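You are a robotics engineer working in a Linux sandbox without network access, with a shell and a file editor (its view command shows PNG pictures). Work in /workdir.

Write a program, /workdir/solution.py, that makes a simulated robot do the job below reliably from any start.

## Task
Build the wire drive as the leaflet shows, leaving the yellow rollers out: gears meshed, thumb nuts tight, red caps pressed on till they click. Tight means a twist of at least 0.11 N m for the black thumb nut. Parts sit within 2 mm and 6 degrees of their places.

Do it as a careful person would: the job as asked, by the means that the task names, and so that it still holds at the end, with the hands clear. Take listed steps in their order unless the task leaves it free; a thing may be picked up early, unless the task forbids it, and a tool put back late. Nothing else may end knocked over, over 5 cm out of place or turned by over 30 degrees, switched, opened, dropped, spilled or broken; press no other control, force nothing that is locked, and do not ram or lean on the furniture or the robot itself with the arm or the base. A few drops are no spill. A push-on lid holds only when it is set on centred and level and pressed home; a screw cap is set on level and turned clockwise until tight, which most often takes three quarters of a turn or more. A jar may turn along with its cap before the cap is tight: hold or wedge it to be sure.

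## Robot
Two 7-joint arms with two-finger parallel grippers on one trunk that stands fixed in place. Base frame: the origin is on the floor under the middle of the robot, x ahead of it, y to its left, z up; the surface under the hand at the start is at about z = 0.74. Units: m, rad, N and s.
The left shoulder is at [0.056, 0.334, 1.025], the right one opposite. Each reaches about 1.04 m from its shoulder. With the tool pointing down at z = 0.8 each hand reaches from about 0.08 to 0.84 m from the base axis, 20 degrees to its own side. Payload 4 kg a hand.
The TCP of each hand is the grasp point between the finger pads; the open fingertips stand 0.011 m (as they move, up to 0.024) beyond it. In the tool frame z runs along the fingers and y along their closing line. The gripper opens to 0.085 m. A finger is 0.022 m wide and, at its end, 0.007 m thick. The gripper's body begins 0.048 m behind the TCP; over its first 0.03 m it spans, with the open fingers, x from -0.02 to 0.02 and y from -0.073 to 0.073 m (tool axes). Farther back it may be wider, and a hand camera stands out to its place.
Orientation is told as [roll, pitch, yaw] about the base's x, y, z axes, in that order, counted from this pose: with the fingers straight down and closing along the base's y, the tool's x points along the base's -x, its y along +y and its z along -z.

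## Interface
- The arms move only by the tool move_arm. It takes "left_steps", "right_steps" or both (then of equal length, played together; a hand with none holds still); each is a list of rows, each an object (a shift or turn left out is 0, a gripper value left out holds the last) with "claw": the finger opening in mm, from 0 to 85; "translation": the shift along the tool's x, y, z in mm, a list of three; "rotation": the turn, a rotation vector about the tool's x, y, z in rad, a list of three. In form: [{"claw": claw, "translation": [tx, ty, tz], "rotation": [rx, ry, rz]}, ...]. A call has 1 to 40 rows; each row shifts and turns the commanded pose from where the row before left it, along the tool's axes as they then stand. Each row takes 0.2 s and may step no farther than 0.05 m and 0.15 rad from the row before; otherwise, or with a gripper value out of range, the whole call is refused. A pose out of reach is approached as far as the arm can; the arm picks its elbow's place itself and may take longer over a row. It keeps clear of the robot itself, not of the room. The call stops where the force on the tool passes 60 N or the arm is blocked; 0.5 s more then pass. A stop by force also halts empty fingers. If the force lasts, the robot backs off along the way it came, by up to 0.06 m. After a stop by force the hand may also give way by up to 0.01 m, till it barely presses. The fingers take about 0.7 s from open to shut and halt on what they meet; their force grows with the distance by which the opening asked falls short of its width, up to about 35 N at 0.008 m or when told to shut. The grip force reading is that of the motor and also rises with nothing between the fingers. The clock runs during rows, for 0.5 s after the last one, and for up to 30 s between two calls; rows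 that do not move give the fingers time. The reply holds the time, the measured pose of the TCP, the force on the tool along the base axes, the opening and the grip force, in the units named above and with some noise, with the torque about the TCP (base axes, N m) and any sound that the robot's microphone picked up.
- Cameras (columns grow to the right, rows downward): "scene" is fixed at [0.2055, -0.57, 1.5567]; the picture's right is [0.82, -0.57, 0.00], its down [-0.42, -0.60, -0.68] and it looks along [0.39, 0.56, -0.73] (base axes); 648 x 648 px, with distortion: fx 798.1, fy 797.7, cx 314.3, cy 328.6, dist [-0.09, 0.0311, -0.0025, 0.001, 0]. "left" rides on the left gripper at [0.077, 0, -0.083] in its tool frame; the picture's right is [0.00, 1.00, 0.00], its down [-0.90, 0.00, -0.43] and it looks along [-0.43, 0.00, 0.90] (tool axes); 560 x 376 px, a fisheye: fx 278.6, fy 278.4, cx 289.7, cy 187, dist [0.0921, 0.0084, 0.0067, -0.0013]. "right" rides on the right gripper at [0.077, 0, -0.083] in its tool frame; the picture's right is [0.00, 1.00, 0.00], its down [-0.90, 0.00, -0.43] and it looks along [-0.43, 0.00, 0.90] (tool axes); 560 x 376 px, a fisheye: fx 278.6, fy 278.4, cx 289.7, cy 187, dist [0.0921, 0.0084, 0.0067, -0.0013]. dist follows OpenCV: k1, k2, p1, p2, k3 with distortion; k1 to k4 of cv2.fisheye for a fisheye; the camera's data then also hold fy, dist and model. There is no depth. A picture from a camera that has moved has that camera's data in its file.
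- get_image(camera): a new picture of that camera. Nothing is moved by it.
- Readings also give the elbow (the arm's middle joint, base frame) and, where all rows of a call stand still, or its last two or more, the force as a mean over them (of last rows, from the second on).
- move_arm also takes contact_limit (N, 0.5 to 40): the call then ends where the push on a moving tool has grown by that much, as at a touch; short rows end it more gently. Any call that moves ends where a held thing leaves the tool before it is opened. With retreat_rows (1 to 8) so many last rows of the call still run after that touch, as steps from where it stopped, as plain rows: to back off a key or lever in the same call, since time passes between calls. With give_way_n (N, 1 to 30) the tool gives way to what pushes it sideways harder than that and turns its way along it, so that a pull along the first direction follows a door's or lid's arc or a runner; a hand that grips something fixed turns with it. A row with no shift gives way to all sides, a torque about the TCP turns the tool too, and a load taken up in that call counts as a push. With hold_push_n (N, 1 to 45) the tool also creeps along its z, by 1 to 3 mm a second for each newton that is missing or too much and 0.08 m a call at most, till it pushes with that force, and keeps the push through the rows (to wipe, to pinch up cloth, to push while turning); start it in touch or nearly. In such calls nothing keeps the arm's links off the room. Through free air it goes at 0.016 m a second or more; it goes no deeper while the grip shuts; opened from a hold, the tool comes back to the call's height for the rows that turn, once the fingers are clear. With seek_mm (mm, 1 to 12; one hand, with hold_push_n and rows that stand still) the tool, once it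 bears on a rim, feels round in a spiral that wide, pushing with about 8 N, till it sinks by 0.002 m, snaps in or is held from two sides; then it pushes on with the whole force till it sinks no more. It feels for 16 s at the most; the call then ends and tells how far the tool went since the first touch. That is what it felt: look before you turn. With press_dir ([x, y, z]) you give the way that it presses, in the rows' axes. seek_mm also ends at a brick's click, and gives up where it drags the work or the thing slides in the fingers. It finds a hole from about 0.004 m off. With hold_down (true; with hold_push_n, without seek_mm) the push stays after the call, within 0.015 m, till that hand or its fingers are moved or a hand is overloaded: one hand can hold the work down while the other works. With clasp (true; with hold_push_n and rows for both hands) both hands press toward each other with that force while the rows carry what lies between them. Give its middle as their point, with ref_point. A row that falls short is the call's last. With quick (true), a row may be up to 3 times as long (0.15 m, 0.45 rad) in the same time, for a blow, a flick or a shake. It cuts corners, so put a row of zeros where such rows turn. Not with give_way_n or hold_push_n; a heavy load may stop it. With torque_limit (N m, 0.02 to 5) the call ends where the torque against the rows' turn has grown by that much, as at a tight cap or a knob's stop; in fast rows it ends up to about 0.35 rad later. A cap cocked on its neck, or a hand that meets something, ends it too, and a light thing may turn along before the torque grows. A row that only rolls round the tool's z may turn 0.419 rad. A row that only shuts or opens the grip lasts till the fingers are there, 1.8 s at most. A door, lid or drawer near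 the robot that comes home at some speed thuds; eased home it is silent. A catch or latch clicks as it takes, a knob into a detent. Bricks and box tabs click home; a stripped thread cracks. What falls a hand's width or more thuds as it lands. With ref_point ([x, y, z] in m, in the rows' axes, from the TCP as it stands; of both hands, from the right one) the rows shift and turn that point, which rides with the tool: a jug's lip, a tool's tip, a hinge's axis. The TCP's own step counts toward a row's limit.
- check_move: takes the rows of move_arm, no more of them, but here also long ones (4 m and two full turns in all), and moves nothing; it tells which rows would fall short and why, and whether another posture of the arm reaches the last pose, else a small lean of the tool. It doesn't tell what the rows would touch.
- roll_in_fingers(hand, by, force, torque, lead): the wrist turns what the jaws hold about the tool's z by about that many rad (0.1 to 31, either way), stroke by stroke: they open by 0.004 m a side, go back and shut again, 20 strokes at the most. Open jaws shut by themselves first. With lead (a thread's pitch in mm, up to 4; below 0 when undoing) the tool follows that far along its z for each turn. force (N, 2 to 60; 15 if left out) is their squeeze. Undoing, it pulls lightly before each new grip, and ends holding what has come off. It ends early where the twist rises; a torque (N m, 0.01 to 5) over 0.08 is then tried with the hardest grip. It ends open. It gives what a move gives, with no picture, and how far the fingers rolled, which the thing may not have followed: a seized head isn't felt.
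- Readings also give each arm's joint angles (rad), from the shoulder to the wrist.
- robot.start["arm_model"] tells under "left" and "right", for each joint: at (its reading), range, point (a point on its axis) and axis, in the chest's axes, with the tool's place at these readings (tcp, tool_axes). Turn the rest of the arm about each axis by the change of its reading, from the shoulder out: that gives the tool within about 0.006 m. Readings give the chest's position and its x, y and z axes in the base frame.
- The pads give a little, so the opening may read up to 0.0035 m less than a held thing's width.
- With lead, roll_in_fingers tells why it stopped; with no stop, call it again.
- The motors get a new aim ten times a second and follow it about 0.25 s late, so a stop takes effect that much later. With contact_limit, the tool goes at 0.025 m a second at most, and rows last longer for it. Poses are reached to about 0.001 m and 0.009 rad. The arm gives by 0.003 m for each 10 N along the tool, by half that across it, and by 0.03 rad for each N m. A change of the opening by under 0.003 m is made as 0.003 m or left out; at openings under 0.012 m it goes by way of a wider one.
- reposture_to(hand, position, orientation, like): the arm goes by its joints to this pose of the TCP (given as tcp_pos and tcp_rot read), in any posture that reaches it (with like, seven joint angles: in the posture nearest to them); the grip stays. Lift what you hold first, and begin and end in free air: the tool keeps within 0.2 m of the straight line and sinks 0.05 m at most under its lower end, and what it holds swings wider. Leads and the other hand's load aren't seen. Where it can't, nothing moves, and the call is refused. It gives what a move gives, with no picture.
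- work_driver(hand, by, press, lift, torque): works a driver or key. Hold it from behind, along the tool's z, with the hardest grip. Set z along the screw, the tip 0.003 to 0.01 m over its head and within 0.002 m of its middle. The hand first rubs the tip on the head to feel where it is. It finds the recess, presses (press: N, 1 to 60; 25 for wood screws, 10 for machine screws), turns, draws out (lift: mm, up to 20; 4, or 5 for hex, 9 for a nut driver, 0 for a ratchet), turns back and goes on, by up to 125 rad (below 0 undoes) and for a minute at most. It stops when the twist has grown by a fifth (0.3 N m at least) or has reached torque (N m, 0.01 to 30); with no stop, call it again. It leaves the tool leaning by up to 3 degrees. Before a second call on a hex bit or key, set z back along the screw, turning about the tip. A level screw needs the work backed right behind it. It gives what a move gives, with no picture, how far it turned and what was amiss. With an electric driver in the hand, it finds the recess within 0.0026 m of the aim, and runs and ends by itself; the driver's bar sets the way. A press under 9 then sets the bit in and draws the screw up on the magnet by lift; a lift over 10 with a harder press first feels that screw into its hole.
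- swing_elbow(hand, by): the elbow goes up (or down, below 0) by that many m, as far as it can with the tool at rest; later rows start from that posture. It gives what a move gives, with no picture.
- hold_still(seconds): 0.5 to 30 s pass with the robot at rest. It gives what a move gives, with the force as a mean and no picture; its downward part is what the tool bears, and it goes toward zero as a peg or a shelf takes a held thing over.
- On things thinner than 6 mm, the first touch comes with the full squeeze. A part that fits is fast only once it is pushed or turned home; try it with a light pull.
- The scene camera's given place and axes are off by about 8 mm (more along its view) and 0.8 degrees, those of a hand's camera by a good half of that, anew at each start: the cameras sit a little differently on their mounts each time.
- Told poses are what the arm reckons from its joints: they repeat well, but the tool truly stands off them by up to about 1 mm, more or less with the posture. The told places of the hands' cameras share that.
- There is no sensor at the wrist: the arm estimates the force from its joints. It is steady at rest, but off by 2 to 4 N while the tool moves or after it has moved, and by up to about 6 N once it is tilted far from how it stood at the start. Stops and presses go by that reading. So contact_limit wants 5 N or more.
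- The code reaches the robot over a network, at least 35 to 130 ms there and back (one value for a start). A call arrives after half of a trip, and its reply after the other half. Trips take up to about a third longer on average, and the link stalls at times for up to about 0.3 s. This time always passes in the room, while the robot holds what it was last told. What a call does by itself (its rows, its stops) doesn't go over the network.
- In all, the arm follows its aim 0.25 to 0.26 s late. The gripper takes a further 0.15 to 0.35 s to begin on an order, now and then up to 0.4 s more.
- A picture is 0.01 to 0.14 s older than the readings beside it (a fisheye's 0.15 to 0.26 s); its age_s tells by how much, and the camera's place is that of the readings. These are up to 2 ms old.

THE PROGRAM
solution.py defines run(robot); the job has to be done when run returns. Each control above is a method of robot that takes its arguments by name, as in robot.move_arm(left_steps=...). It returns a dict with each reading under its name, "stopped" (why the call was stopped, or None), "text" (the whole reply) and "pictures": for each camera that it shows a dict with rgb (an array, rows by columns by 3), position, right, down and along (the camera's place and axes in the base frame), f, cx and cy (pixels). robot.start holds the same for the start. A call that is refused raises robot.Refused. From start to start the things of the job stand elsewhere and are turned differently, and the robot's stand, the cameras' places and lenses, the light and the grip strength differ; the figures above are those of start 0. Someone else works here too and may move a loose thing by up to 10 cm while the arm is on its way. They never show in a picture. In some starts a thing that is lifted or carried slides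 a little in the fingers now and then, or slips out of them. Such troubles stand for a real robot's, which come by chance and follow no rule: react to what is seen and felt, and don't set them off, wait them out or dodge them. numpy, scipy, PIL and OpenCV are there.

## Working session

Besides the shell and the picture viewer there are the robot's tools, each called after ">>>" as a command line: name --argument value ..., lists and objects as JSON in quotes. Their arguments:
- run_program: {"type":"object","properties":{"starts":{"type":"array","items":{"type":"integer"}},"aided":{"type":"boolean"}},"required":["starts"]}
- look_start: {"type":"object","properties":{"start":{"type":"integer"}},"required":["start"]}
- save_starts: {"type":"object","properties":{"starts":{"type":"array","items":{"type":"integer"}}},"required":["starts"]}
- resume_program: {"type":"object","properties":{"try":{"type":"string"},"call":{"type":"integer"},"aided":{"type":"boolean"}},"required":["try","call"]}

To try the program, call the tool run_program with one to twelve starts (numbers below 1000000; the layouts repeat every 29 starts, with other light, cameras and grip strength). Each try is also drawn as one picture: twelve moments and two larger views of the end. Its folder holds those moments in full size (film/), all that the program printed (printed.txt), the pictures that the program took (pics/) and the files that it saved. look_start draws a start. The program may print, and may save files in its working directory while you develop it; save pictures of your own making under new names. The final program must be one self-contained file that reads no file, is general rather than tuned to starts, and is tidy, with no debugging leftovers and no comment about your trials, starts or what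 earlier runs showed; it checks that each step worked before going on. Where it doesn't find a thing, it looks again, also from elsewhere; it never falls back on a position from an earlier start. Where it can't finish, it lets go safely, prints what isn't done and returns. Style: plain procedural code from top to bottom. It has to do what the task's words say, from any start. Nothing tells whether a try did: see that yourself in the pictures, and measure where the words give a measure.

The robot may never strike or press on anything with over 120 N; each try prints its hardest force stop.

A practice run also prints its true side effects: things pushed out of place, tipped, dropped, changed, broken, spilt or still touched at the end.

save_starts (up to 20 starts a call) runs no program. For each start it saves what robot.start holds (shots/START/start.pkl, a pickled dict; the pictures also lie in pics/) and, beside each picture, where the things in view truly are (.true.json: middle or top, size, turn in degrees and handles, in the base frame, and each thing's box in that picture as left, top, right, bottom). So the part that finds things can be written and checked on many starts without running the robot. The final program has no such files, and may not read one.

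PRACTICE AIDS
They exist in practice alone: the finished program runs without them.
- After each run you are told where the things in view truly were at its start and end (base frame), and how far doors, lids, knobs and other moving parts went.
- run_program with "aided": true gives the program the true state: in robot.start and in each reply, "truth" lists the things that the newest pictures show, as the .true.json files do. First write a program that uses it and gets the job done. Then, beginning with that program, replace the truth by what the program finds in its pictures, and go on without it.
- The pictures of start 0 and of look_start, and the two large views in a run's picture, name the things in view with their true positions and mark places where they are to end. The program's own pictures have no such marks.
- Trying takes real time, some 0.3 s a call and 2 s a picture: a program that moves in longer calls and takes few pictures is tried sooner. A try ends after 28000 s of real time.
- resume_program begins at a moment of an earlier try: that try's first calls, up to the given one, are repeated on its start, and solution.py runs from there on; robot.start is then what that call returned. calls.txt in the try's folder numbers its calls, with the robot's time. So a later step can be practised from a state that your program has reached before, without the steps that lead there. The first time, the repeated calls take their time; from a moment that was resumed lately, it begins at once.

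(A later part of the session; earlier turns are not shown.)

>>> resume_program --try "006_start0" --call 123 --aided true

```text
start 0: the program ran to its end; ended at 557 s after 143 calls; force stops 0; side effects: none; picture: runs/009_start0/film.png
truly, at the start (base frame, m): drive gear middle [0.686, 0.061, 0.75], turned -128.0 degrees; grooved blue roller middle [0.556, -0.17, 0.746], turned -15.0 degrees; drive gear middle [0.593, -0.091, 0.75], turned -74.0 degrees; grooved blue roller middle [0.622, -0.179, 0.746], turned 104.0 degrees; drive gear middle [0.578, 0.137, 0.75], turned 112.0 degrees; plain black roller middle [0.714, -0.274, 0.746], turned 148.0 degrees; drive gear middle [0.431, 0.276, 0.75], turned -129.0 degrees; plain black roller middle [0.368, -0.142, 0.746], turned 18.0 degrees; brass wire guide middle [0.648, 0.157, 0.754], turned -2.0 degrees; black thumb nut middle [0.643, 0.252, 0.753], turned 19.0 degrees; red axle cap middle [0.458, -0.132, 0.746], turned 65.0 degrees; black thumb nut middle [0.704, -0.02, 0.753], turned -7.0 degrees; red axle cap middle [0.422, -0.081, 0.746], turned -156.0 degrees; grooved yellow roller middle [0.475, -0.27, 0.746], turned -90.0 degrees; grooved yellow roller middle [0.543, -0.27, 0.746], turned -90.0 degrees
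truly, at the end (base frame, m): drive gear middle [0.543, 0.02, 0.796], turned -121.0 degrees; grooved blue roller middle [0.556, -0.17, 0.746], turned -15.0 degrees; drive gear middle [0.543, -0.04, 0.796], turned -56.0 degrees; grooved blue roller middle [0.622, -0.179, 0.746], turned 104.0 degrees; drive gear middle [0.507, 0.02, 0.796], turned 129.0 degrees; plain black roller middle [0.714, -0.274, 0.746], turned 148.0 degrees; drive gear middle [0.507, -0.04, 0.796], turned -130.0 degrees; plain black roller middle [0.368, -0.142, 0.746], turned 18.0 degrees; brass wire guide middle [0.648, 0.157, 0.754], turned -2.0 degrees; black thumb nut middle [0.507, 0.02, 0.82], turned 100.0 degrees; red axle cap middle [0.543, 0.02, 0.814], turned 94.0 degrees; black thumb nut middle [0.704, -0.02, 0.753], turned -7.0 degrees; red axle cap middle [0.543, -0.04, 0.813], turned -126.0 degrees; silver nozzle middle [0.5, -0.58, 0.897], turned -90.0 degrees; grooved yellow roller middle [0.475, -0.27, 0.746], turned -90.0 degrees; burnt insulator middle [0.48, -0.47, 0.746], turned -90.0 degrees
roll l 348.2 [0.5069, 0.0201, 0.8527] [-0.002, 0.004, -0.867] F [-2.4, -0.5, -1.1] T [-0.04, -0.27, 0.01] w 0.0352 0.0 q7 2.855 {'fingers rolled': 15.01, 'strokes': 6}
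   foot height 25.55728392874558
.983, 0.026, 1.126, 2.693]
right_elbow: [0.067, -0.3429, 1.4449]
chest position: [0.0, -0.0002, 1.0248]
chest axes: [[1.0, 0.0, 0.0], [0.0, 1.0, 0.0], [0.0, 0.0, 1.0]]
fingers rolled: 15.01
strokes: 6
roll l 408.9 [0.5064, 0.0203, 0.8503] [0.01, -0.004, -0.862] F [-1.5, 0.1, -0.7] T [-0.2, -0.17, -0.09] w 0.0352 0.1 q7 2.838 {'fingers rolled': 12.566, 'strokes': 5}
   foot height 23.15728392874551
983, 0.026, 1.126, 2.693]
right_elbow: [0.067, -0.3429, 1.4449]
chest position: [0.0, -0.0002, 1.0248]
chest axes: [[1.0, 0.0, 0.0], [0.0, 1.0, 0.0], [0.0, 0.0, 1.0]]
fingers rolled: 12.566
strokes: 5
roll l 475.4 [0.5064, 0.0201, 0.8496] [-0.007, 0.0, 1.684] F [0.5, -1.0, -0.8] T [0.03, 0.16, -0.14] w 0.0352 0.1 q7 0.654 {'fingers rolled': 9.652, 'strokes': 6}
   foot height 22.45728392874559
49]
chest position: [0.0, -0.0002, 1.0248]
chest axes: [[1.0, 0.0, 0.0], [0.0, 1.0, 0.0], [0.0, 0.0, 1.0]]
fingers rolled: 9.652
strokes: 6
stopped: the twist at the wrist rose to the torque asked for
roll 0.2 l 488.8 [0.5064, 0.0203, 0.8495] [-0.009, -0.002, 1.541] F [-0.3, 0.1, -0.1] T [-0.05, 0.0, 0.08] w 0.0356 0.1 q7 0.773 {'fingers rolled': 0.035, 'strokes': 2}
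   foot height 22.3572839287456
the twist at the wrist rose to the torque asked for
roll 0.3 l 502.3 [0.5063, 0.0204, 0.8497] [-0.01, 0.0, 1.398] F [0.5, -1.0, -1.5] T [-0.04, -0.13, 0.0] w 0.0352 0.1 q7 0.894 {'fingers rolled': 0.017, 'strokes': 2}
   foot height 22.557283928745576
the twist at the wrist rose to the torque asked for
roll 0.4 l 516.3 [0.5064, 0.0206, 0.8501] [-0.01, 0.0, 1.209] F [-1.3, -0.5, -1.4] T [0.05, -0.24, -0.1] w 0.0356 0.0 q7 1.054 {'fingers rolled': 0.035, 'strokes': 2}
   foot height 22.957283928745532
the twist at the wrist rose to the torque asked for
roll 0.6 l 527.0 [0.5061, 0.0208, 0.8502] [0.004, -0.009, -0.794] F [-0.7, -0.3, -0.4] T [-0.03, -0.08, -0.03] w 0.0356 0.1 q7 2.777 {'fingers rolled': 2.007, 'strokes': 2}
   foot height 23.057283928745523
None
roll 0.9 l 552.6 [0.5072, 0.02, 0.8503] [-0.002, -0.014, -0.674] F [0.2, -1.2, -0.9] T [0.07, -0.02, 0.03] w 0.0352 0.1 q7 2.677 {'fingers rolled': 2.007, 'strokes': 2}
   foot height 23.15728392874551
None
 l 555.5 [0.5068, 0.0197, 0.8909] [-0.002, -0.014, -0.674] F [0.0, -1.7, -1.4] T [0.13, -0.01, 0.0] w 0.0352 0.1 q7 2.709
```

```bash
cd /workdir; R=$(ls -d runs/* | tail -1); grep -vE "^(left_|right_|chest|clock|strokes|fingers rolled|stops so)" $R/printed.txt | sed 's/the commanded pose now.*//; s/ T \[[^]]*\]//; s/ q7 [-0-9.]*//' | awk '/foot height/{printf "  foot %.1f",$3;next}{printf "\n%s",substr($0,1,200)}' | grep -E "foot|roll|twist|heard|sound|stop"
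```

```text
down r 169.0 [0.5434, 0.0204, 0.8351] [0.0, 0.003, 0.005] F [0.0, 1.3, 4.0] w 0.0228 35.0 {'stopped in row 7 (right hand)': "the force on the tool changed by as much as was asked; 
   tip height 24.9034966103695  foot 21.9
 r 171.4 [0.5434, 0.0205, 0.8351] [0.0, 0.003, 0.005] F [-0.4, 1.0, 5.8] w 0.0228 35.0   foot 21.9
 r 172.6 [0.5435, 0.0206, 0.835] [0.0, 0.003, 0.005] F [-0.6, 0.6, 7.8] w 0.0228 34.3   foot 21.8
 r 173.7 [0.5437, 0.0208, 0.835] [0.0, 0.002, 0.005] F [-0.9, 0.3, 8.9] w 0.0228 34.9   foot 21.8
 r 174.9 [0.5438, 0.0208, 0.835] [0.002, 0.0, 0.005] F [-0.6, 1.0, 10.3] w 0.0228 34.4   foot 21.8
 r 176.1 [0.5439, 0.0208, 0.835] [0.002, 0.0, 0.005] F [-1.1, 0.7, 11.6] w 0.0228 34.6   foot 21.8
 r 177.3 [0.5439, 0.0208, 0.835] [0.002, 0.0, 0.005] F [-1.6, 0.2, 13.4] w 0.0228 34.8   foot 21.8
 r 178.5 [0.5439, 0.0209, 0.8349] [0.002, 0.0, 0.005] F [-2.1, -0.3, 14.8] w 0.0228 35.5   foot 21.7
 r 179.7 [0.5439, 0.0209, 0.8349] [0.002, 0.0, 0.005] F [-2.6, -0.6, 16.3] w 0.0228 35.0   foot 21.7
 r 180.8 [0.544, 0.0208, 0.8348] [0.002, 0.0, 0.005] F [-2.8, -1.1, 17.8] w 0.0228 34.6   foot 21.6
 r 182.0 [0.544, 0.0209, 0.8348] [0.002, 0.0, 0.005] F [-3.4, -1.6, 19.5] w 0.0228 35.1   foot 21.6
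 r 183.2 [0.544, 0.0209, 0.8348] [0.002, 0.0, 0.005] F [-3.8, -1.9, 21.0] w 0.0228 35.1   foot 21.6
 r 184.4 [0.544, 0.0209, 0.8347] [0.002, -0.002, 0.005] F [-4.4, -2.3, 22.6] w 0.0228 34.7   foot 21.5
 r 185.6 [0.544, 0.0209, 0.8347] [0.002, -0.002, 0.005] F [-4.9, -2.7, 24.1] w 0.0228 34.7   foot 21.5
 r 186.8 [0.544, 0.0209, 0.8347] [0.002, -0.002, 0.005] F [-5.2, -3.2, 25.6] w 0.0228 35.0   foot 21.5
 r 188.0 [0.544, 0.0209, 0.8347] [0.002, -0.002, 0.005] F [-5.8, -3.4, 27.1] w 0.0228 34.9   foot 21.5
 r 189.2 [0.5439, 0.021, 0.8341] [0.002, -0.003, 0.005] F [-6.0, -3.9, 27.7] w 0.0228 34.9   foot 20.9
down r 217.5 [0.5436, -0.0397, 0.8351] [0.001, 0.0, -0.002] F [-0.3, 0.3, 2.0] w 0.0228 34.8 {'stopped in row 9 (right hand)': "the force on the tool changed by as much as was asked; 
   tip height 24.9034966103695  foot 21.9
down r 227.6 [0.5427, -0.0399, 0.8435] [0.0, 0.0, -0.002] F [-0.9, -0.8, 2.1] w 0.0 24.7 {'stopped in row 14 (right hand)': "the force on the tool changed by as much as was asked; 
 r 228.8 [0.5428, -0.0399, 0.8435] [0.001, 0.0, -0.002] F [-0.7, -0.7, 2.9] w 0.0 24.8   foot 21.3
 r 230.0 [0.5428, -0.0398, 0.8435] [0.001, 0.0, -0.002] F [-1.2, -0.9, 4.8] w 0.0 25.0   foot 21.3
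 r 231.2 [0.5428, -0.0398, 0.8435] [0.001, 0.0, -0.002] F [-1.6, -1.2, 6.5] w 0.0 24.7   foot 21.3
 r 232.4 [0.5428, -0.0398, 0.8434] [0.0, 0.0, -0.002] F [-2.0, -1.8, 8.2] w 0.0 25.0   foot 21.2
 r 233.6 [0.5428, -0.0398, 0.8434] [0.0, -0.002, -0.002] F [-2.5, -2.1, 9.6] w 0.0 25.0   foot 21.2
 r 234.7 [0.5428, -0.0397, 0.8433] [0.0, -0.002, -0.002] F [-3.0, -2.5, 11.4] w 0.0 24.8   foot 21.1
 r 235.9 [0.5428, -0.0397, 0.8433] [0.0, -0.002, -0.002] F [-3.6, -2.8, 13.1] w 0.0 25.0   foot 21.1
 r 237.1 [0.5428, -0.0397, 0.8433] [0.0, -0.002, -0.002] F [-4.1, -3.1, 14.7] w 0.0 25.0   foot 21.1
 r 238.3 [0.5428, -0.0397, 0.8432] [0.0, -0.002, -0.002] F [-4.4, -3.5, 16.4] w 0.0 25.2   foot 21.0
 r 239.5 [0.5428, -0.0397, 0.8432] [0.0, -0.002, -0.002] F [-4.9, -3.9, 18.0] w 0.0 24.6   foot 21.0
 r 240.7 [0.5428, -0.0397, 0.8432] [0.0, -0.002, -0.002] F [-5.2, -4.3, 19.8] w 0.0 24.7   foot 21.0
 r 241.8 [0.5428, -0.0397, 0.8431] [0.0, -0.004, -0.002] F [-5.9, -4.7, 21.2] w 0.0 24.6   foot 20.9
 r 243.0 [0.5428, -0.0396, 0.8431] [0.0, -0.004, -0.002] F [-6.4, -4.9, 22.8] w 0.0 25.1   foot 20.9
 r 244.2 [0.5428, -0.0396, 0.843] [0.0, -0.004, -0.002] F [-6.6, -5.1, 24.4] w 0.0 24.8   foot 20.8
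 r 245.4 [0.5422, -0.04, 0.8423] [0.0, -0.004, -0.002] F [-7.3, -5.4, 24.4] w 0.0 24.6 {'heard': 'snap'}  foot 20.1
 r 246.6 [0.5422, -0.04, 0.8422] [0.0, -0.004, -0.002] F [-7.8, -5.8, 25.9] w 0.0 24.8   foot 20.0
 r 247.8 [0.5422, -0.04, 0.8422] [0.0, -0.004, -0.002] F [-8.5, -6.2, 27.6] w 0.0 25.0   foot 20.0
 r 248.9 [0.5422, -0.04, 0.8422] [0.0, -0.004, -0.002] F [-9.0, -6.6, 29.1] w 0.0 24.5   foot 20.0
 r 250.1 [0.5422, -0.04, 0.8422] [0.0, -0.004, -0.002] F [-9.5, -7.1, 30.9] w 0.0 25.1   foot 20.0
 r 251.3 [0.5422, -0.04, 0.8422] [0.0, -0.004, -0.002] F [-9.9, -7.3, 32.4] w 0.0 24.7   foot 20.0
 r 252.5 [0.5422, -0.04, 0.8422] [0.0, -0.005, -0.002] F [-10.3, -7.8, 34.0] w 0.0 25.2   foot 20.0
 r 253.7 [0.5422, -0.04, 0.8422] [0.0, -0.005, -0.002] F [-10.7, -8.1, 35.8] w 0.0 25.3   foot 20.0
 r 254.9 [0.5422, -0.04, 0.8421] [0.0, -0.005, -0.002] F [-11.3, -8.4, 37.5] w 0.0 25.4   foot 19.9
 r 256.1 [0.5422, -0.04, 0.8421] [0.0, -0.005, -0.002] F [-11.7, -8.8, 39.0] w 0.0 24.6   foot 19.9
down l 284.7 [0.5067, 0.0204, 0.8539] [0.002, 0.0, 1.565] F [-0.6, -0.9, 0.4] w 0.0236 34.4 {'stopped in row 7 (left hand)': "the force on the tool changed by as much as was asked; 
   tip height 43.75728392874556  foot 26.8
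roll l 348.2 [0.5069, 0.0201, 0.8527] [-0.002, 0.004, -0.867] F [-2.4, -0.5, -1.1] w 0.0352 0.0 {'fingers rolled': 15.01, 'strokes': 6}  foot 25.6
roll l 408.9 [0.5064, 0.0203, 0.8503] [0.01, -0.004, -0.862] F [-1.5, 0.1, -0.7] w 0.0352 0.1 {'fingers rolled': 12.566, 'strokes': 5}  foot 23.2
roll l 475.4 [0.5064, 0.0201, 0.8496] [-0.007, 0.0, 1.684] F [0.5, -1.0, -0.8] w 0.0352 0.1 {'fingers rolled': 9.652, 'strokes': 6}  foot 22.5
stopped: the twist at the wrist rose to the torque asked for
roll 0.2 l 488.8 [0.5064, 0.0203, 0.8495] [-0.009, -0.002, 1.541] F [-0.3, 0.1, -0.1] w 0.0356 0.1 {'fingers rolled': 0.035, 'strokes': 2}  foot 22.4
the twist at the wrist rose to the torque asked for
roll 0.3 l 502.3 [0.5063, 0.0204, 0.8497] [-0.01, 0.0, 1.398] F [0.5, -1.0, -1.5] w 0.0352 0.1 {'fingers rolled': 0.017, 'strokes': 2}  foot 22.6
the twist at the wrist rose to the torque asked for
roll 0.4 l 516.3 [0.5064, 0.0206, 0.8501] [-0.01, 0.0, 1.209] F [-1.3, -0.5, -1.4] w 0.0356 0.0 {'fingers rolled': 0.035, 'strokes': 2}  foot 23.0
the twist at the wrist rose to the torque asked for
roll 0.6 l 527.0 [0.5061, 0.0208, 0.8502] [0.004, -0.009, -0.794] F [-0.7, -0.3, -0.4] w 0.0356 0.1 {'fingers rolled': 2.007, 'strokes': 2}  foot 23.1
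roll 0.9 l 552.6 [0.5072, 0.02, 0.8503] [-0.002, -0.014, -0.674] F [0.2, -1.2, -0.9] w 0.0352 0.1 {'fingers rolled': 2.007, 'strokes': 2}  foot 23.2
```

```bash
mkdir -p /workdir/src; cd /workdir; cat > src/00_head.py <<'E'
from types import SimpleNamespace

import cv2
import numpy as np
from scipy.spatial.transform import Rotation

HANDS = ("left", "right")
SIDE = {"left": 1.0, "right": -1.0}
DOWN = np.diag([-1.0, 1.0, -1.0])
UP = np.array([0.0, 0.0, 1.0])
CAMERA_IN_TOOL = np.array([0.077, 0.0, -0.083])
WRIST_TO_TCP = 0.3095
REACH = 0.715
TABLE_GUESS = 0.74


class Trouble(Exception):
    """A step that could not be done."""
E
cat > src/10_motion.py <<'E'
# ---------------------------------------------------------------- moving the arms
# A pose is [x, y, z, yaw, lean] of the TCP. The yaw is not wrapped, so that it also tells
# how far the wrist is wound up. The lean turns the tool about the closing line of its fingers.

def turn_z(angle):
    c, s = np.cos(angle), np.sin(angle)
    return np.array([[c, -s, 0.0], [s, c, 0.0], [0.0, 0.0, 1.0]])


def turn_y(angle):
    c, s = np.cos(angle), np.sin(angle)
    return np.array([[c, 0.0, s], [0.0, 1.0, 0.0], [-s, 0.0, c]])


def wrap(angle, period=2 * np.pi):
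    return (angle + period / 2) % period - period / 2


def tool_axes(pose):
    return turn_z(pose[3]) @ turn_y(pose[4]) @ DOWN


def raised(pose, by):
    return pose + np.array([0.0, 0.0, by, 0.0, 0.0])


def at_height(pose, z):
    return raised(pose, z - pose[2])


def fingertip(opening):
    """How far the fingertips stand beyond the TCP; the linkage carries them out as they shut."""
    return np.sqrt(0.0575 ** 2 - (opening / 2 - 0.0056) ** 2) - 0.033


def shoulder(hand):
    return np.array([0.06, 0.33 * SIDE[hand], 1.025])


def azimuth(hand, point):
    return np.arctan2(point[1] - shoulder(hand)[1], point[0] - shoulder(hand)[0])


def yaw_at(hand, point, winding):
    """The yaw at which the wrist is wound by this much away from the end of its last joint."""
    return azimuth(hand, point) + SIDE[hand] * winding


def stretch(hand, pose):
    return np.linalg.norm(pose[:3] - tool_axes(pose)[:, 2] * WRIST_TO_TCP - shoulder(hand))


def within_reach(hand, pose):
    """The pose, drawn in toward the shoulder as far as is needed."""
    pose = np.array(pose, float)
    while stretch(hand, pose) > REACH:
        away = pose[:2] - shoulder(hand)[:2]
        pose[:2] -= 0.002 * away / np.linalg.norm(away)
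    return pose


def measured(bot, hand):
    axes = Rotation.from_euler("xyz", bot.read[hand + "_tcp_rot"]).as_matrix() @ DOWN
    return np.array(bot.read[hand + "_tcp_pos"], float), axes


def follow_reading(bot, hand, share):
    """Draws the program's copy of the commanded pose toward the measured one."""
    arm = bot.arm[hand]
    position, axes = measured(bot, hand)
    arm.position = arm.position + share * (position - arm.position)
    arm.axes = arm.axes @ Rotation.from_rotvec(share * Rotation.from_matrix(arm.axes.T @ axes).as_rotvec()).as_matrix()
    if share == 1:
        _, lean, yaw = bot.read[hand + "_tcp_rot"]
        arm.pose = np.array([*position, arm.pose[3] + wrap(yaw - arm.pose[3]), lean])


def move(bot, hand, *goals, pace=0.04, claw=None, rest=0, **options):
    """Goes through the poses in straight lines. True if the last one was reached."""
    arm = bot.arm[hand]
    rows = []
    for goal in goals:
        goal, start = np.array(goal, float), arm.pose
        steps = max(np.linalg.norm((goal - start)[:3]) / pace, np.linalg.norm((goal - start)[3:]) / 0.125)
        for share in np.linspace(0, 1, int(np.ceil(max(steps, 1) - 1e-6)) + 1)[1:]:
            pose = start + share * (goal - start)
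            axes = tool_axes(pose)
            rows.append({"translation": (1000 * (pose[:3] - arm.position) @ arm.axes).tolist(),
                         "rotation": Rotation.from_matrix(arm.axes.T @ axes).as_rotvec().tolist()})
            arm.position, arm.axes = pose[:3], axes
        arm.pose = goal
    rows += [{"translation": [0.0, 0.0, 0.0]} for _ in range(rest)]
    if claw is not None:
        rows[0]["claw"] = 1000 * claw
    for first in range(0, len(rows), 40):
        bot.read = bot.robot.move_arm(**{hand + "_steps": rows[first:first + 40]}, **options)
        if bot.read["stopped"]:
            break
    arrived = not bot.read["stopped"] and np.linalg.norm(measured(bot, hand)[0] - arm.pose[:3]) < 0.004
    follow_reading(bot, hand, 0.4 if arrived else 1)
    return arrived


def set_claw(bot, hand, opening):
    bot.read = bot.robot.move_arm(**{hand + "_steps": [{"claw": 1000 * max(opening, 0.0)}]})
    return bot.read[hand + "_grip_width"]


def rest_pose(hand):
    return np.array([0.36, 0.32 * SIDE[hand], 1.0, 0.8 * SIDE[hand], 0.0])


def reset_posture(bot, hand):
    """Takes the arm to its resting place, elbow up and a little out, and the wrist unwound."""
    pose = rest_pose(hand)
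    bot.read = bot.robot.reposture_to(hand=hand, position=pose[:3].tolist(), orientation=[0.0, 0.0, pose[3]],
                                      like=[-0.4, 0.15, -0.5, 1.95, 0.1, 1.1, 2.2])
    bot.arm[hand].pose = pose
    follow_reading(bot, hand, 1)
E
cat > build.py <<'E'
import sys,glob
parts=sys.argv[1:]
open('solution.py','w').write('\n\n'.join(open(p).read() for p in parts))
E
cat > src/x_data.py <<'E'
import pickle
LOG=[]
def snap(bot,hand,tag,**extra):
    r=bot.robot.get_image(camera=hand)
    LOG.append((hand,{k:v for k,v in bot.read.items() if k not in('pictures','text')},r['pictures'][hand],tag,dict(extra,truth=r.get('truth'))))
    return r
def say(bot,hand,tag):
    r=bot.read;h=hand
    print(tag,h[0],r['clock'],r[h+'_tcp_pos'],r[h+'_tcp_rot'],'w',r[h+'_grip_width'],r[h+'_grip_force'],r[h+'_joint angles'],{k:str(v)[:150] for k,v in r.items() if not k.startswith(('left_','right_','chest','left j','right j','arm_')) and k not in('text','clock','stopped','pictures','truth')} or '',flush=True)
def view_pose(hand,target,winding,lean,dist,up=0.2):
    pose=np.array([0,0,0,yaw_at(hand,target,winding),lean]);R=tool_axes(pose);a=np.radians(25.5)-up
    pose[:3]=target-R@(np.array([-np.sin(a),0,np.cos(a)])*dist+CAMERA_IN_TOOL)
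    return within_reach(hand,pose)
def run(robot):
    bot=SimpleNamespace(robot=robot,read=robot.start,arm={h:SimpleNamespace(position=np.zeros(3),axes=DOWN,pose=np.zeros(5)) for h in HANDS})
    T={}
    def learn(tr):
        for t in tr or []: T[(t['name'],tuple(np.round(t['centre'],2)))]=t
    learn(robot.start['truth'])
    y0=np.array(min(t['centre'][:2] for t in T.values() if 'yellow' in t['name']))-[0.475,-0.27]
    C=np.array([*(y0+[.52,-.01]),.79])
    try:
        for h in HANDS: reset_posture(bot,h);say(bot,h,'reset')
        for h in HANDS:
            s=SIDE[h]
            for x,y,lean in [(-.13,.16,0.0),(.06,.16,-.25)]:
                p=within_reach(h,[C[0]+x,C[1]+s*y,0.96,s*0.1,lean]);move(bot,h,p,rest=2);say(bot,h,'survey');snap(bot,h,'survey')
            for w,lean,d in [(.5,0,.16),(.5,-.5,.16),(1.4,0,.16),(1.9,-.45,.16),(2.5,0,.16),(3.4,0,.16),(3.4,.45,.19)]:
                move(bot,h,view_pose(h,C,w,lean,d),rest=2);say(bot,h,'cal');snap(bot,h,'cal')
            move(bot,h,at_height(bot.arm[h].pose,.95),rest_pose(h))
        G={'gear':(.018,.010),'roller':(.0356,.002),'guide':(.012,.016),'nut':(.024,.017),'cap':(.023,.002)}
        for h in HANDS:
            for t in list(T.values()):
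                k=t['name'].split()[-1];c=np.array(t['centre'])
                if k not in G or 'yellow' in t['name'] or (c[1]>0)!=(h=='left'): continue
                w,g=G[k];rel=c[:2]-C[:2]
                yaw=yaw_at(h,c,0.3)
                if k=='guide': yaw=yaw_at(h,c,0.2+np.pi/2);yaw+=wrap(np.radians(t['yaw'])-yaw,np.pi)
                elif abs(rel[0])<.16 and abs(rel[1])<.17:
                    if rel[0]>0.05 and abs(rel[1])<.1: continue
                    a=np.arctan2(-rel[1],-rel[0]);yaw=yaw_at(h,c,0.1+np.pi);yaw+=wrap(a-yaw)
                    if abs(yaw-azimuth(h,c))>5.3: continue
                p=np.array([c[0],c[1],.74+g+fingertip(w),yaw,0])
                if stretch(h,at_height(p,.86))>REACH or (k=='guide' and np.linalg.norm(rel)<.17): continue
                move(bot,h,at_height(bot.arm[h].pose,.89),at_height(p,.89),claw=w+.016,rest=2);snap(bot,h,'look',thing=t)
                ok=move(bot,h,at_height(p,.805),pace=.02,rest=2);r=snap(bot,h,'above',thing=t)
                now=[u for u in r['truth'] if u['name']==t['name'] and np.linalg.norm(np.array(u['centre'])-c)<.002]
                if not ok or not now: say(bot,h,'MOVED '+t['name']);continue
                if not move(bot,h,p,pace=.005,contact_limit=12): say(bot,h,'BLOCKED '+t['name']);continue
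                set_claw(bot,h,w-.009);snap(bot,h,'shut',thing=t);say(bot,h,'shut '+t['name'])
                ok=move(bot,h,at_height(p,.87),pace=.02,rest=2);snap(bot,h,'lift',thing=t);say(bot,h,'lift' if ok else 'DROP')
                if ok:
                    ok=move(bot,h,at_height(p,.87)+[-.06,0,0,0,0],at_height(p,.87),rest=2);snap(bot,h,'carry',thing=t);say(bot,h,'carry' if ok else 'DROP')
                if ok:
                    ok=move(bot,h,raised(p,.012),pace=.02)
                    move(bot,h,p,pace=.003,contact_limit=8);say(bot,h,'back dz %.1f'%(1e3*(measured(bot,h)[0][2]-p[2])));set_claw(bot,h,w+.012)
                else:
                    bot.read=robot.hold_still(seconds=2);set_claw(bot,h,.085);r=snap(bot,h,'dropped',thing=t)
                    print('DROPPED',t['name'],t['centre'],yaw,[(u['centre'],u['tilt']) for u in r['truth'] if u['name']==t['name']])
            move(bot,h,at_height(bot.arm[h].pose,.93),rest_pose(h))
    finally: pickle.dump(LOG,open('log.pkl','wb'))
E
python3 build.py src/00_head.py src/10_motion.py src/x_data.py
```

```text
(no output)
```

>>> run_program --starts '[1,22]' --aided true

```text
start 1: the program ran to its end; ended at 275 s after 174 calls; force stops 0; side effects: none; picture: runs/010_start1/film.png
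truly, at the start (base frame, m): drive gear middle [0.651, 0.209, 0.75], turned 5.0 degrees; grooved blue roller middle [0.436, 0.282, 0.746], turned -138.0 degrees; drive gear middle [0.465, 0.077, 0.75], turned -44.0 degrees; grooved blue roller middle [0.741, 0.082, 0.746], turned -160.0 degrees; drive gear middle [0.56, 0.241, 0.75], turned -110.0 degrees; plain black roller middle [0.418, -0.086, 0.746], turned -77.0 degrees; drive gear middle [0.637, 0.302, 0.75], turned -97.0 degrees; plain black roller middle [0.73, 0.233, 0.746], turned -6.0 degrees; brass wire guide middle [0.322, 0.222, 0.754], turned -117.0 degrees; black thumb nut middle [0.573, 0.33, 0.753], turned 176.0 degrees; red axle cap middle [0.515, 0.182, 0.746], turned -109.0 degrees; black thumb nut middle [0.49, 0.413, 0.753], turned 41.0 degrees; red axle cap middle [0.732, -0.098, 0.746], turned 48.0 degrees; grooved yellow roller middle [0.525, -0.17, 0.746], turned -90.0 degrees; grooved yellow roller middle [0.593, -0.17, 0.746], turned -90.0 degrees
truly, at the end (base frame, m): drive gear middle [0.616, 0.159, 0.75], turned 5.0 degrees; grooved blue roller middle [0.436, 0.282, 0.746], turned -138.0 degrees; drive gear middle [0.466, 0.077, 0.75], turned -44.0 degrees; grooved blue roller middle [0.741, 0.082, 0.746], turned -160.0 degrees; drive gear middle [0.561, 0.241, 0.75], turned -111.0 degrees; plain black roller middle [0.418, -0.086, 0.746], turned -77.0 degrees; drive gear middle [0.637, 0.302, 0.75], turned -96.0 degrees; plain black roller middle [0.731, 0.233, 0.746], turned -5.0 degrees; brass wire guide middle [0.323, 0.223, 0.754], turned -117.0 degrees; black thumb nut middle [0.574, 0.33, 0.753], turned 176.0 degrees; red axle cap middle [0.515, 0.182, 0.746],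 turned -109.0 degrees; black thumb nut middle [0.49, 0.413, 0.753], turned 40.0 degrees; red axle cap middle [0.732, -0.098, 0.746], turned 48.0 degrees; silver nozzle middle [0.55, -0.48, 0.897], turned -90.0 degrees; burnt insulator middle [0.53, -0.37, 0.746], turned -90.0 degrees; grooved yellow roller middle [0.525, -0.17, 0.746], turned -90.0 degrees
, 0.483, 0.813, -0.473, 1.229, -0.661] 
lift l 188.5 [0.7305, 0.2333, 0.87] [0.0, 0.002, -2.415] w 0.0348 32.2 [0.284, 1.075, 0.492, 0.689, -0.431, 1.442, -0.703] 
carry l 190.6 [0.7303, 0.2324, 0.8707] [0.0, 0.002, -2.415] w 0.0348 32.4 [0.283, 1.073, 0.482, 0.691, -0.421, 1.44, -0.707] 
back dz -0.1 l 193.8 [0.7301, 0.2329, 0.7651] [0.001, 0.002, -2.415] w 0.0348 31.9 [0.3, 1.18, 0.48, 0.815, -0.469, 1.227, -0.663] 
shut brass wire guide l 207.2 [0.321, 0.2217, 0.7809] [0.0, 0.002, 1.099] w 0.012 33.1 [0.33, 0.503, -0.075, 2.379, 0.134, 0.262, 1.517] 
lift l 209.4 [0.3221, 0.222, 0.8705] [0.0, 0.002, 1.099] w 0.012 33.3 [0.241, 0.243, -0.171, 2.272, 0.066, 0.63, 1.583] 
carry l 211.4 [0.3223, 0.2223, 0.8701] [-0.002, 0.002, 1.099] w 0.012 33.5 [0.232, 0.244, -0.18, 2.272, 0.072, 0.63, 1.58] 
back dz 0.5 l 214.5 [0.3219, 0.2222, 0.781] [0.0, 0.002, 1.1] w 0.012 32.3 [0.333, 0.504, -0.068, 2.377, 0.12, 0.264, 1.534] 
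shut black thumb nut l 224.8 [0.5728, 0.3303, 0.781] [0.005, -0.002, 0.298] w 0.0239 36.1 [-0.129, 0.806, -0.211, 1.597, 0.229, 0.763, 2.658] 
lift l 227.0 [0.5725, 0.3303, 0.8705] [0.0, 0.003, 0.3] w 0.0239 36.1 [-0.164, 0.674, -0.265, 1.518, 0.197, 0.979, 2.684] 
carry l 229.1 [0.5732, 0.3304, 0.8698] [0.0, 0.003, 0.3] w 0.0239 36.3 [-0.159, 0.674, -0.257, 1.517, 0.19, 0.977, 2.691] 
back dz -0.0 l 232.2 [0.5736, 0.33, 0.7811] [0.0, 0.003, 0.3] w 0.0239 36.3 [-0.143, 0.812, -0.232, 1.588, 0.243, 0.771, 2.648] 
shut black thumb nut l 241.7 [0.49, 0.4125, 0.7813] [-0.002, -0.002, 0.492] w 0.0236 33.1 [-0.314, 0.689, -0.176, 1.874, 0.197, 0.593, 2.665] 
lift l 243.9 [0.4899, 0.4126, 0.871] [-0.003, -0.002, 0.492] w 0.0236 32.8 [-0.34, 0.522, -0.209, 1.796, 0.138, 0.834, 2.716] 
carry l 245.9 [0.4901, 0.4131, 0.8697] [0.0, 0.0, 0.491] w 0.0236 31.9 [-0.349, 0.527, -0.223, 1.792, 0.152, 0.838, 2.704] 
back dz 0.3 l 249.0 [0.4901, 0.4133, 0.7814] [0.0, 0.002, 0.491] w 0.0236 32.3 [-0.304, 0.689, -0.162, 1.869, 0.183, 0.599, 2.677] 
shut plain black roller r 262.3 [0.4185, -0.0857, 0.7654] [-0.002, 0.0, 0.299] w 0.0355 31.2 [0.279, 0.773, -0.475, 1.885, 0.581, 0.625, 2.318] 
lift r 264.7 [0.4175, -0.0858, 0.8701] [0.0, 0.0, 0.299] w 0.0355 31.2 [0.171, 0.595, -0.632, 1.799, 0.442, 0.892, 2.433] 
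carry r 266.8 [0.4183, -0.0866, 0.8697] [0.0, 0.0, 0.299] w 0.0355 31.4 [0.176, 0.593, -0.621, 1.799, 0.433, 0.888, 2.443] 
back dz 0.2 r 270.0 [0.4184, -0.0858, 0.7654] [-0.002, 0.0, 0.299] w 0.0355 31.6 [0.272, 0.777, -0.487, 1.885, 0.593, 0.628, 2.307]

start 22: the program ran to its end; ended at 258 s after 169 calls; force stops 0; side effects: none; picture: runs/010_start22/film.png
truly, at the start (base frame, m): drive gear middle [0.658, 0.278, 0.75], turned 83.0 degrees; grooved blue roller middle [0.667, 0.021, 0.746], turned 128.0 degrees; drive gear middle [0.395, 0.34, 0.75], turned -149.0 degrees; grooved blue roller middle [0.763, 0.06, 0.746], turned -53.0 degrees; drive gear middle [0.494, 0.199, 0.75], turned 113.0 degrees; plain black roller middle [0.696, -0.054, 0.746], turned 103.0 degrees; drive gear middle [0.753, 0.328, 0.75], turned 113.0 degrees; plain black roller middle [0.509, 0.058, 0.746], turned -94.0 degrees; brass wire guide middle [0.568, 0.368, 0.754], turned 113.0 degrees; black thumb nut middle [0.609, 0.424, 0.753], turned 166.0 degrees; red axle cap middle [0.607, 0.231, 0.746], turned -12.0 degrees; black thumb nut middle [0.531, 0.267, 0.753], turned 109.0 degrees; red axle cap middle [0.768, -0.007, 0.746], turned -127.0 degrees; grooved yellow roller middle [0.575, -0.12, 0.746], turned -90.0 degrees; grooved yellow roller middle [0.643, -0.12, 0.746], turned -90.0 degrees
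truly, at the end (base frame, m): drive gear middle [0.659, 0.277, 0.75], turned 82.0 degrees; grooved blue roller middle [0.667, 0.02, 0.746], turned 128.0 degrees; drive gear middle [0.395, 0.34, 0.75], turned -150.0 degrees; grooved blue roller middle [0.763, 0.06, 0.746], turned -53.0 degrees; drive gear middle [0.494, 0.199, 0.75], turned 113.0 degrees; plain black roller middle [0.696, -0.054, 0.746], turned 103.0 degrees; drive gear middle [0.753, 0.328, 0.75], turned 113.0 degrees; plain black roller middle [0.509, 0.057, 0.746], turned -97.0 degrees; brass wire guide middle [0.568, 0.368, 0.754], turned 113.0 degrees; black thumb nut middle [0.609, 0.423, 0.753], turned 167.0 degrees; red axle cap middle [0.608, 0.232, 0.746], turned -13.0 degrees; black thumb nut middle [0.531, 0.267, 0.753], turned 109.0 degrees; red axle cap middle [0.768, -0.007, 0.746], turned -127.0 degrees; silver nozzle middle [0.6, -0.43, 0.897], turned -90.0 degrees; burnt insulator middle [0.58, -0.32, 0.746], turned -90.0 degrees; grooved yellow roller middle [0.575, -0.12, 0.746], turned -90.0 degrees
1.8 [0.5086, 0.0578, 0.8702] [0.002, -0.002, 0.634] w 0.0353 32.1 [0.473, 0.682, -0.12, 1.477, 0.094, 0.99, 1.89] 
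carry l 163.8 [0.509, 0.0582, 0.8697] [0.004, 0.002, 0.635] w 0.035 30.8 [0.475, 0.684, -0.113, 1.473, 0.086, 0.993, 1.895] 
back dz -0.3 l 166.9 [0.5094, 0.0579, 0.7649] [-0.002, 0.002, 0.637] w 0.035 30.6 [0.473, 0.843, -0.112, 1.559, 0.119, 0.744, 1.869] 
shut brass wire guide l 177.2 [0.5674, 0.3676, 0.7805] [0.002, -0.004, 1.974] w 0.0122 36.0 [0.045, 0.789, 0.195, 1.621, -0.199, 0.752, 1.408] 
lift l 179.3 [0.5674, 0.368, 0.8704] [-0.002, -0.002, 1.974] w 0.0122 35.7 [0.07, 0.646, 0.237, 1.553, -0.171, 0.962, 1.386] 
carry l 181.2 [0.5678, 0.3681, 0.8702] [-0.002, -0.002, 1.974] w 0.0122 36.2 [0.075, 0.648, 0.244, 1.552, -0.176, 0.963, 1.391] 
back dz 0.1 l 184.1 [0.5679, 0.3677, 0.7806] [-0.002, -0.002, 1.974] w 0.0122 36.4 [0.045, 0.787, 0.197, 1.623, -0.202, 0.749, 1.412] 
shut black thumb nut l 194.6 [0.6094, 0.4238, 0.7812] [0.0, -0.003, 0.469] w 0.0239 32.1 [-0.241, 0.871, -0.126, 1.422, 0.127, 0.853, 2.749] 
lift l 196.7 [0.6091, 0.4233, 0.8703] [0.0, -0.003, 0.469] w 0.0239 31.8 [-0.244, 0.745, -0.133, 1.349, 0.105, 1.051, 2.766] 
carry l 198.6 [0.6087, 0.4241, 0.8699] [-0.003, 0.002, 0.468] w 0.0239 31.9 [-0.258, 0.749, -0.154, 1.346, 0.115, 1.056, 2.761] 
back dz 0.3 l 201.5 [0.6093, 0.4239, 0.7814] [-0.003, 0.002, 0.468] w 0.0239 32.2 [-0.241, 0.873, -0.122, 1.419, 0.119, 0.859, 2.758] 
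shut red axle cap l 218.7 [0.6079, 0.2327, 0.7669] [0.0, -0.002, -1.426] w 0.0228 32.2 [0.607, 1.019, 0.829, 1.454, -0.822, 1.037, -1.302] 
lift l 221.0 [0.6069, 0.2306, 0.8696] [-0.002, 0.0, -1.43] w 0.0228 31.9 [0.646, 0.883, 0.923, 1.377, -0.712, 1.23, -1.377] 
carry l 222.9 [0.6073, 0.2307, 0.8701] [0.004, 0.004, -1.429] w 0.0228 31.7 [0.649, 0.883, 0.929, 1.377, -0.712, 1.229, -1.377] 
back dz 0.9 l 226.1 [0.6071, 0.2326, 0.7671] [-0.001, -0.005, -1.428] w 0.0228 32.5 [0.609, 1.023, 0.84, 1.457, -0.834, 1.042, -1.29] 
shut plain black roller r 245.7 [0.6959, -0.0536, 0.7658] [-0.002, -0.005, 0.11] w 0.0357 33.9 [0.183, 1.358, -0.998, 0.656, 0.986, 1.41, 2.522] 
lift r 248.0 [0.6952, -0.0536, 0.87] [-0.002, -0.003, 0.11] w 0.0357 34.2 [0.227, 1.241, -0.998, 0.52, 0.923, 1.593, 2.594] 
carry r 250.0 [0.6963, -0.054, 0.8703] [-0.002, -0.005, 0.11] w 0.0357 33.8 [0.227, 1.246, -1.016, 0.513, 0.941, 1.6, 2.594] 
back dz 0.7 r 253.1 [0.6963, -0.0538, 0.7659] [-0.002, -0.003, 0.11] w 0.0357 34.1 [0.182, 1.36, -1.005, 0.653, 0.993, 1.415, 2.522]
```

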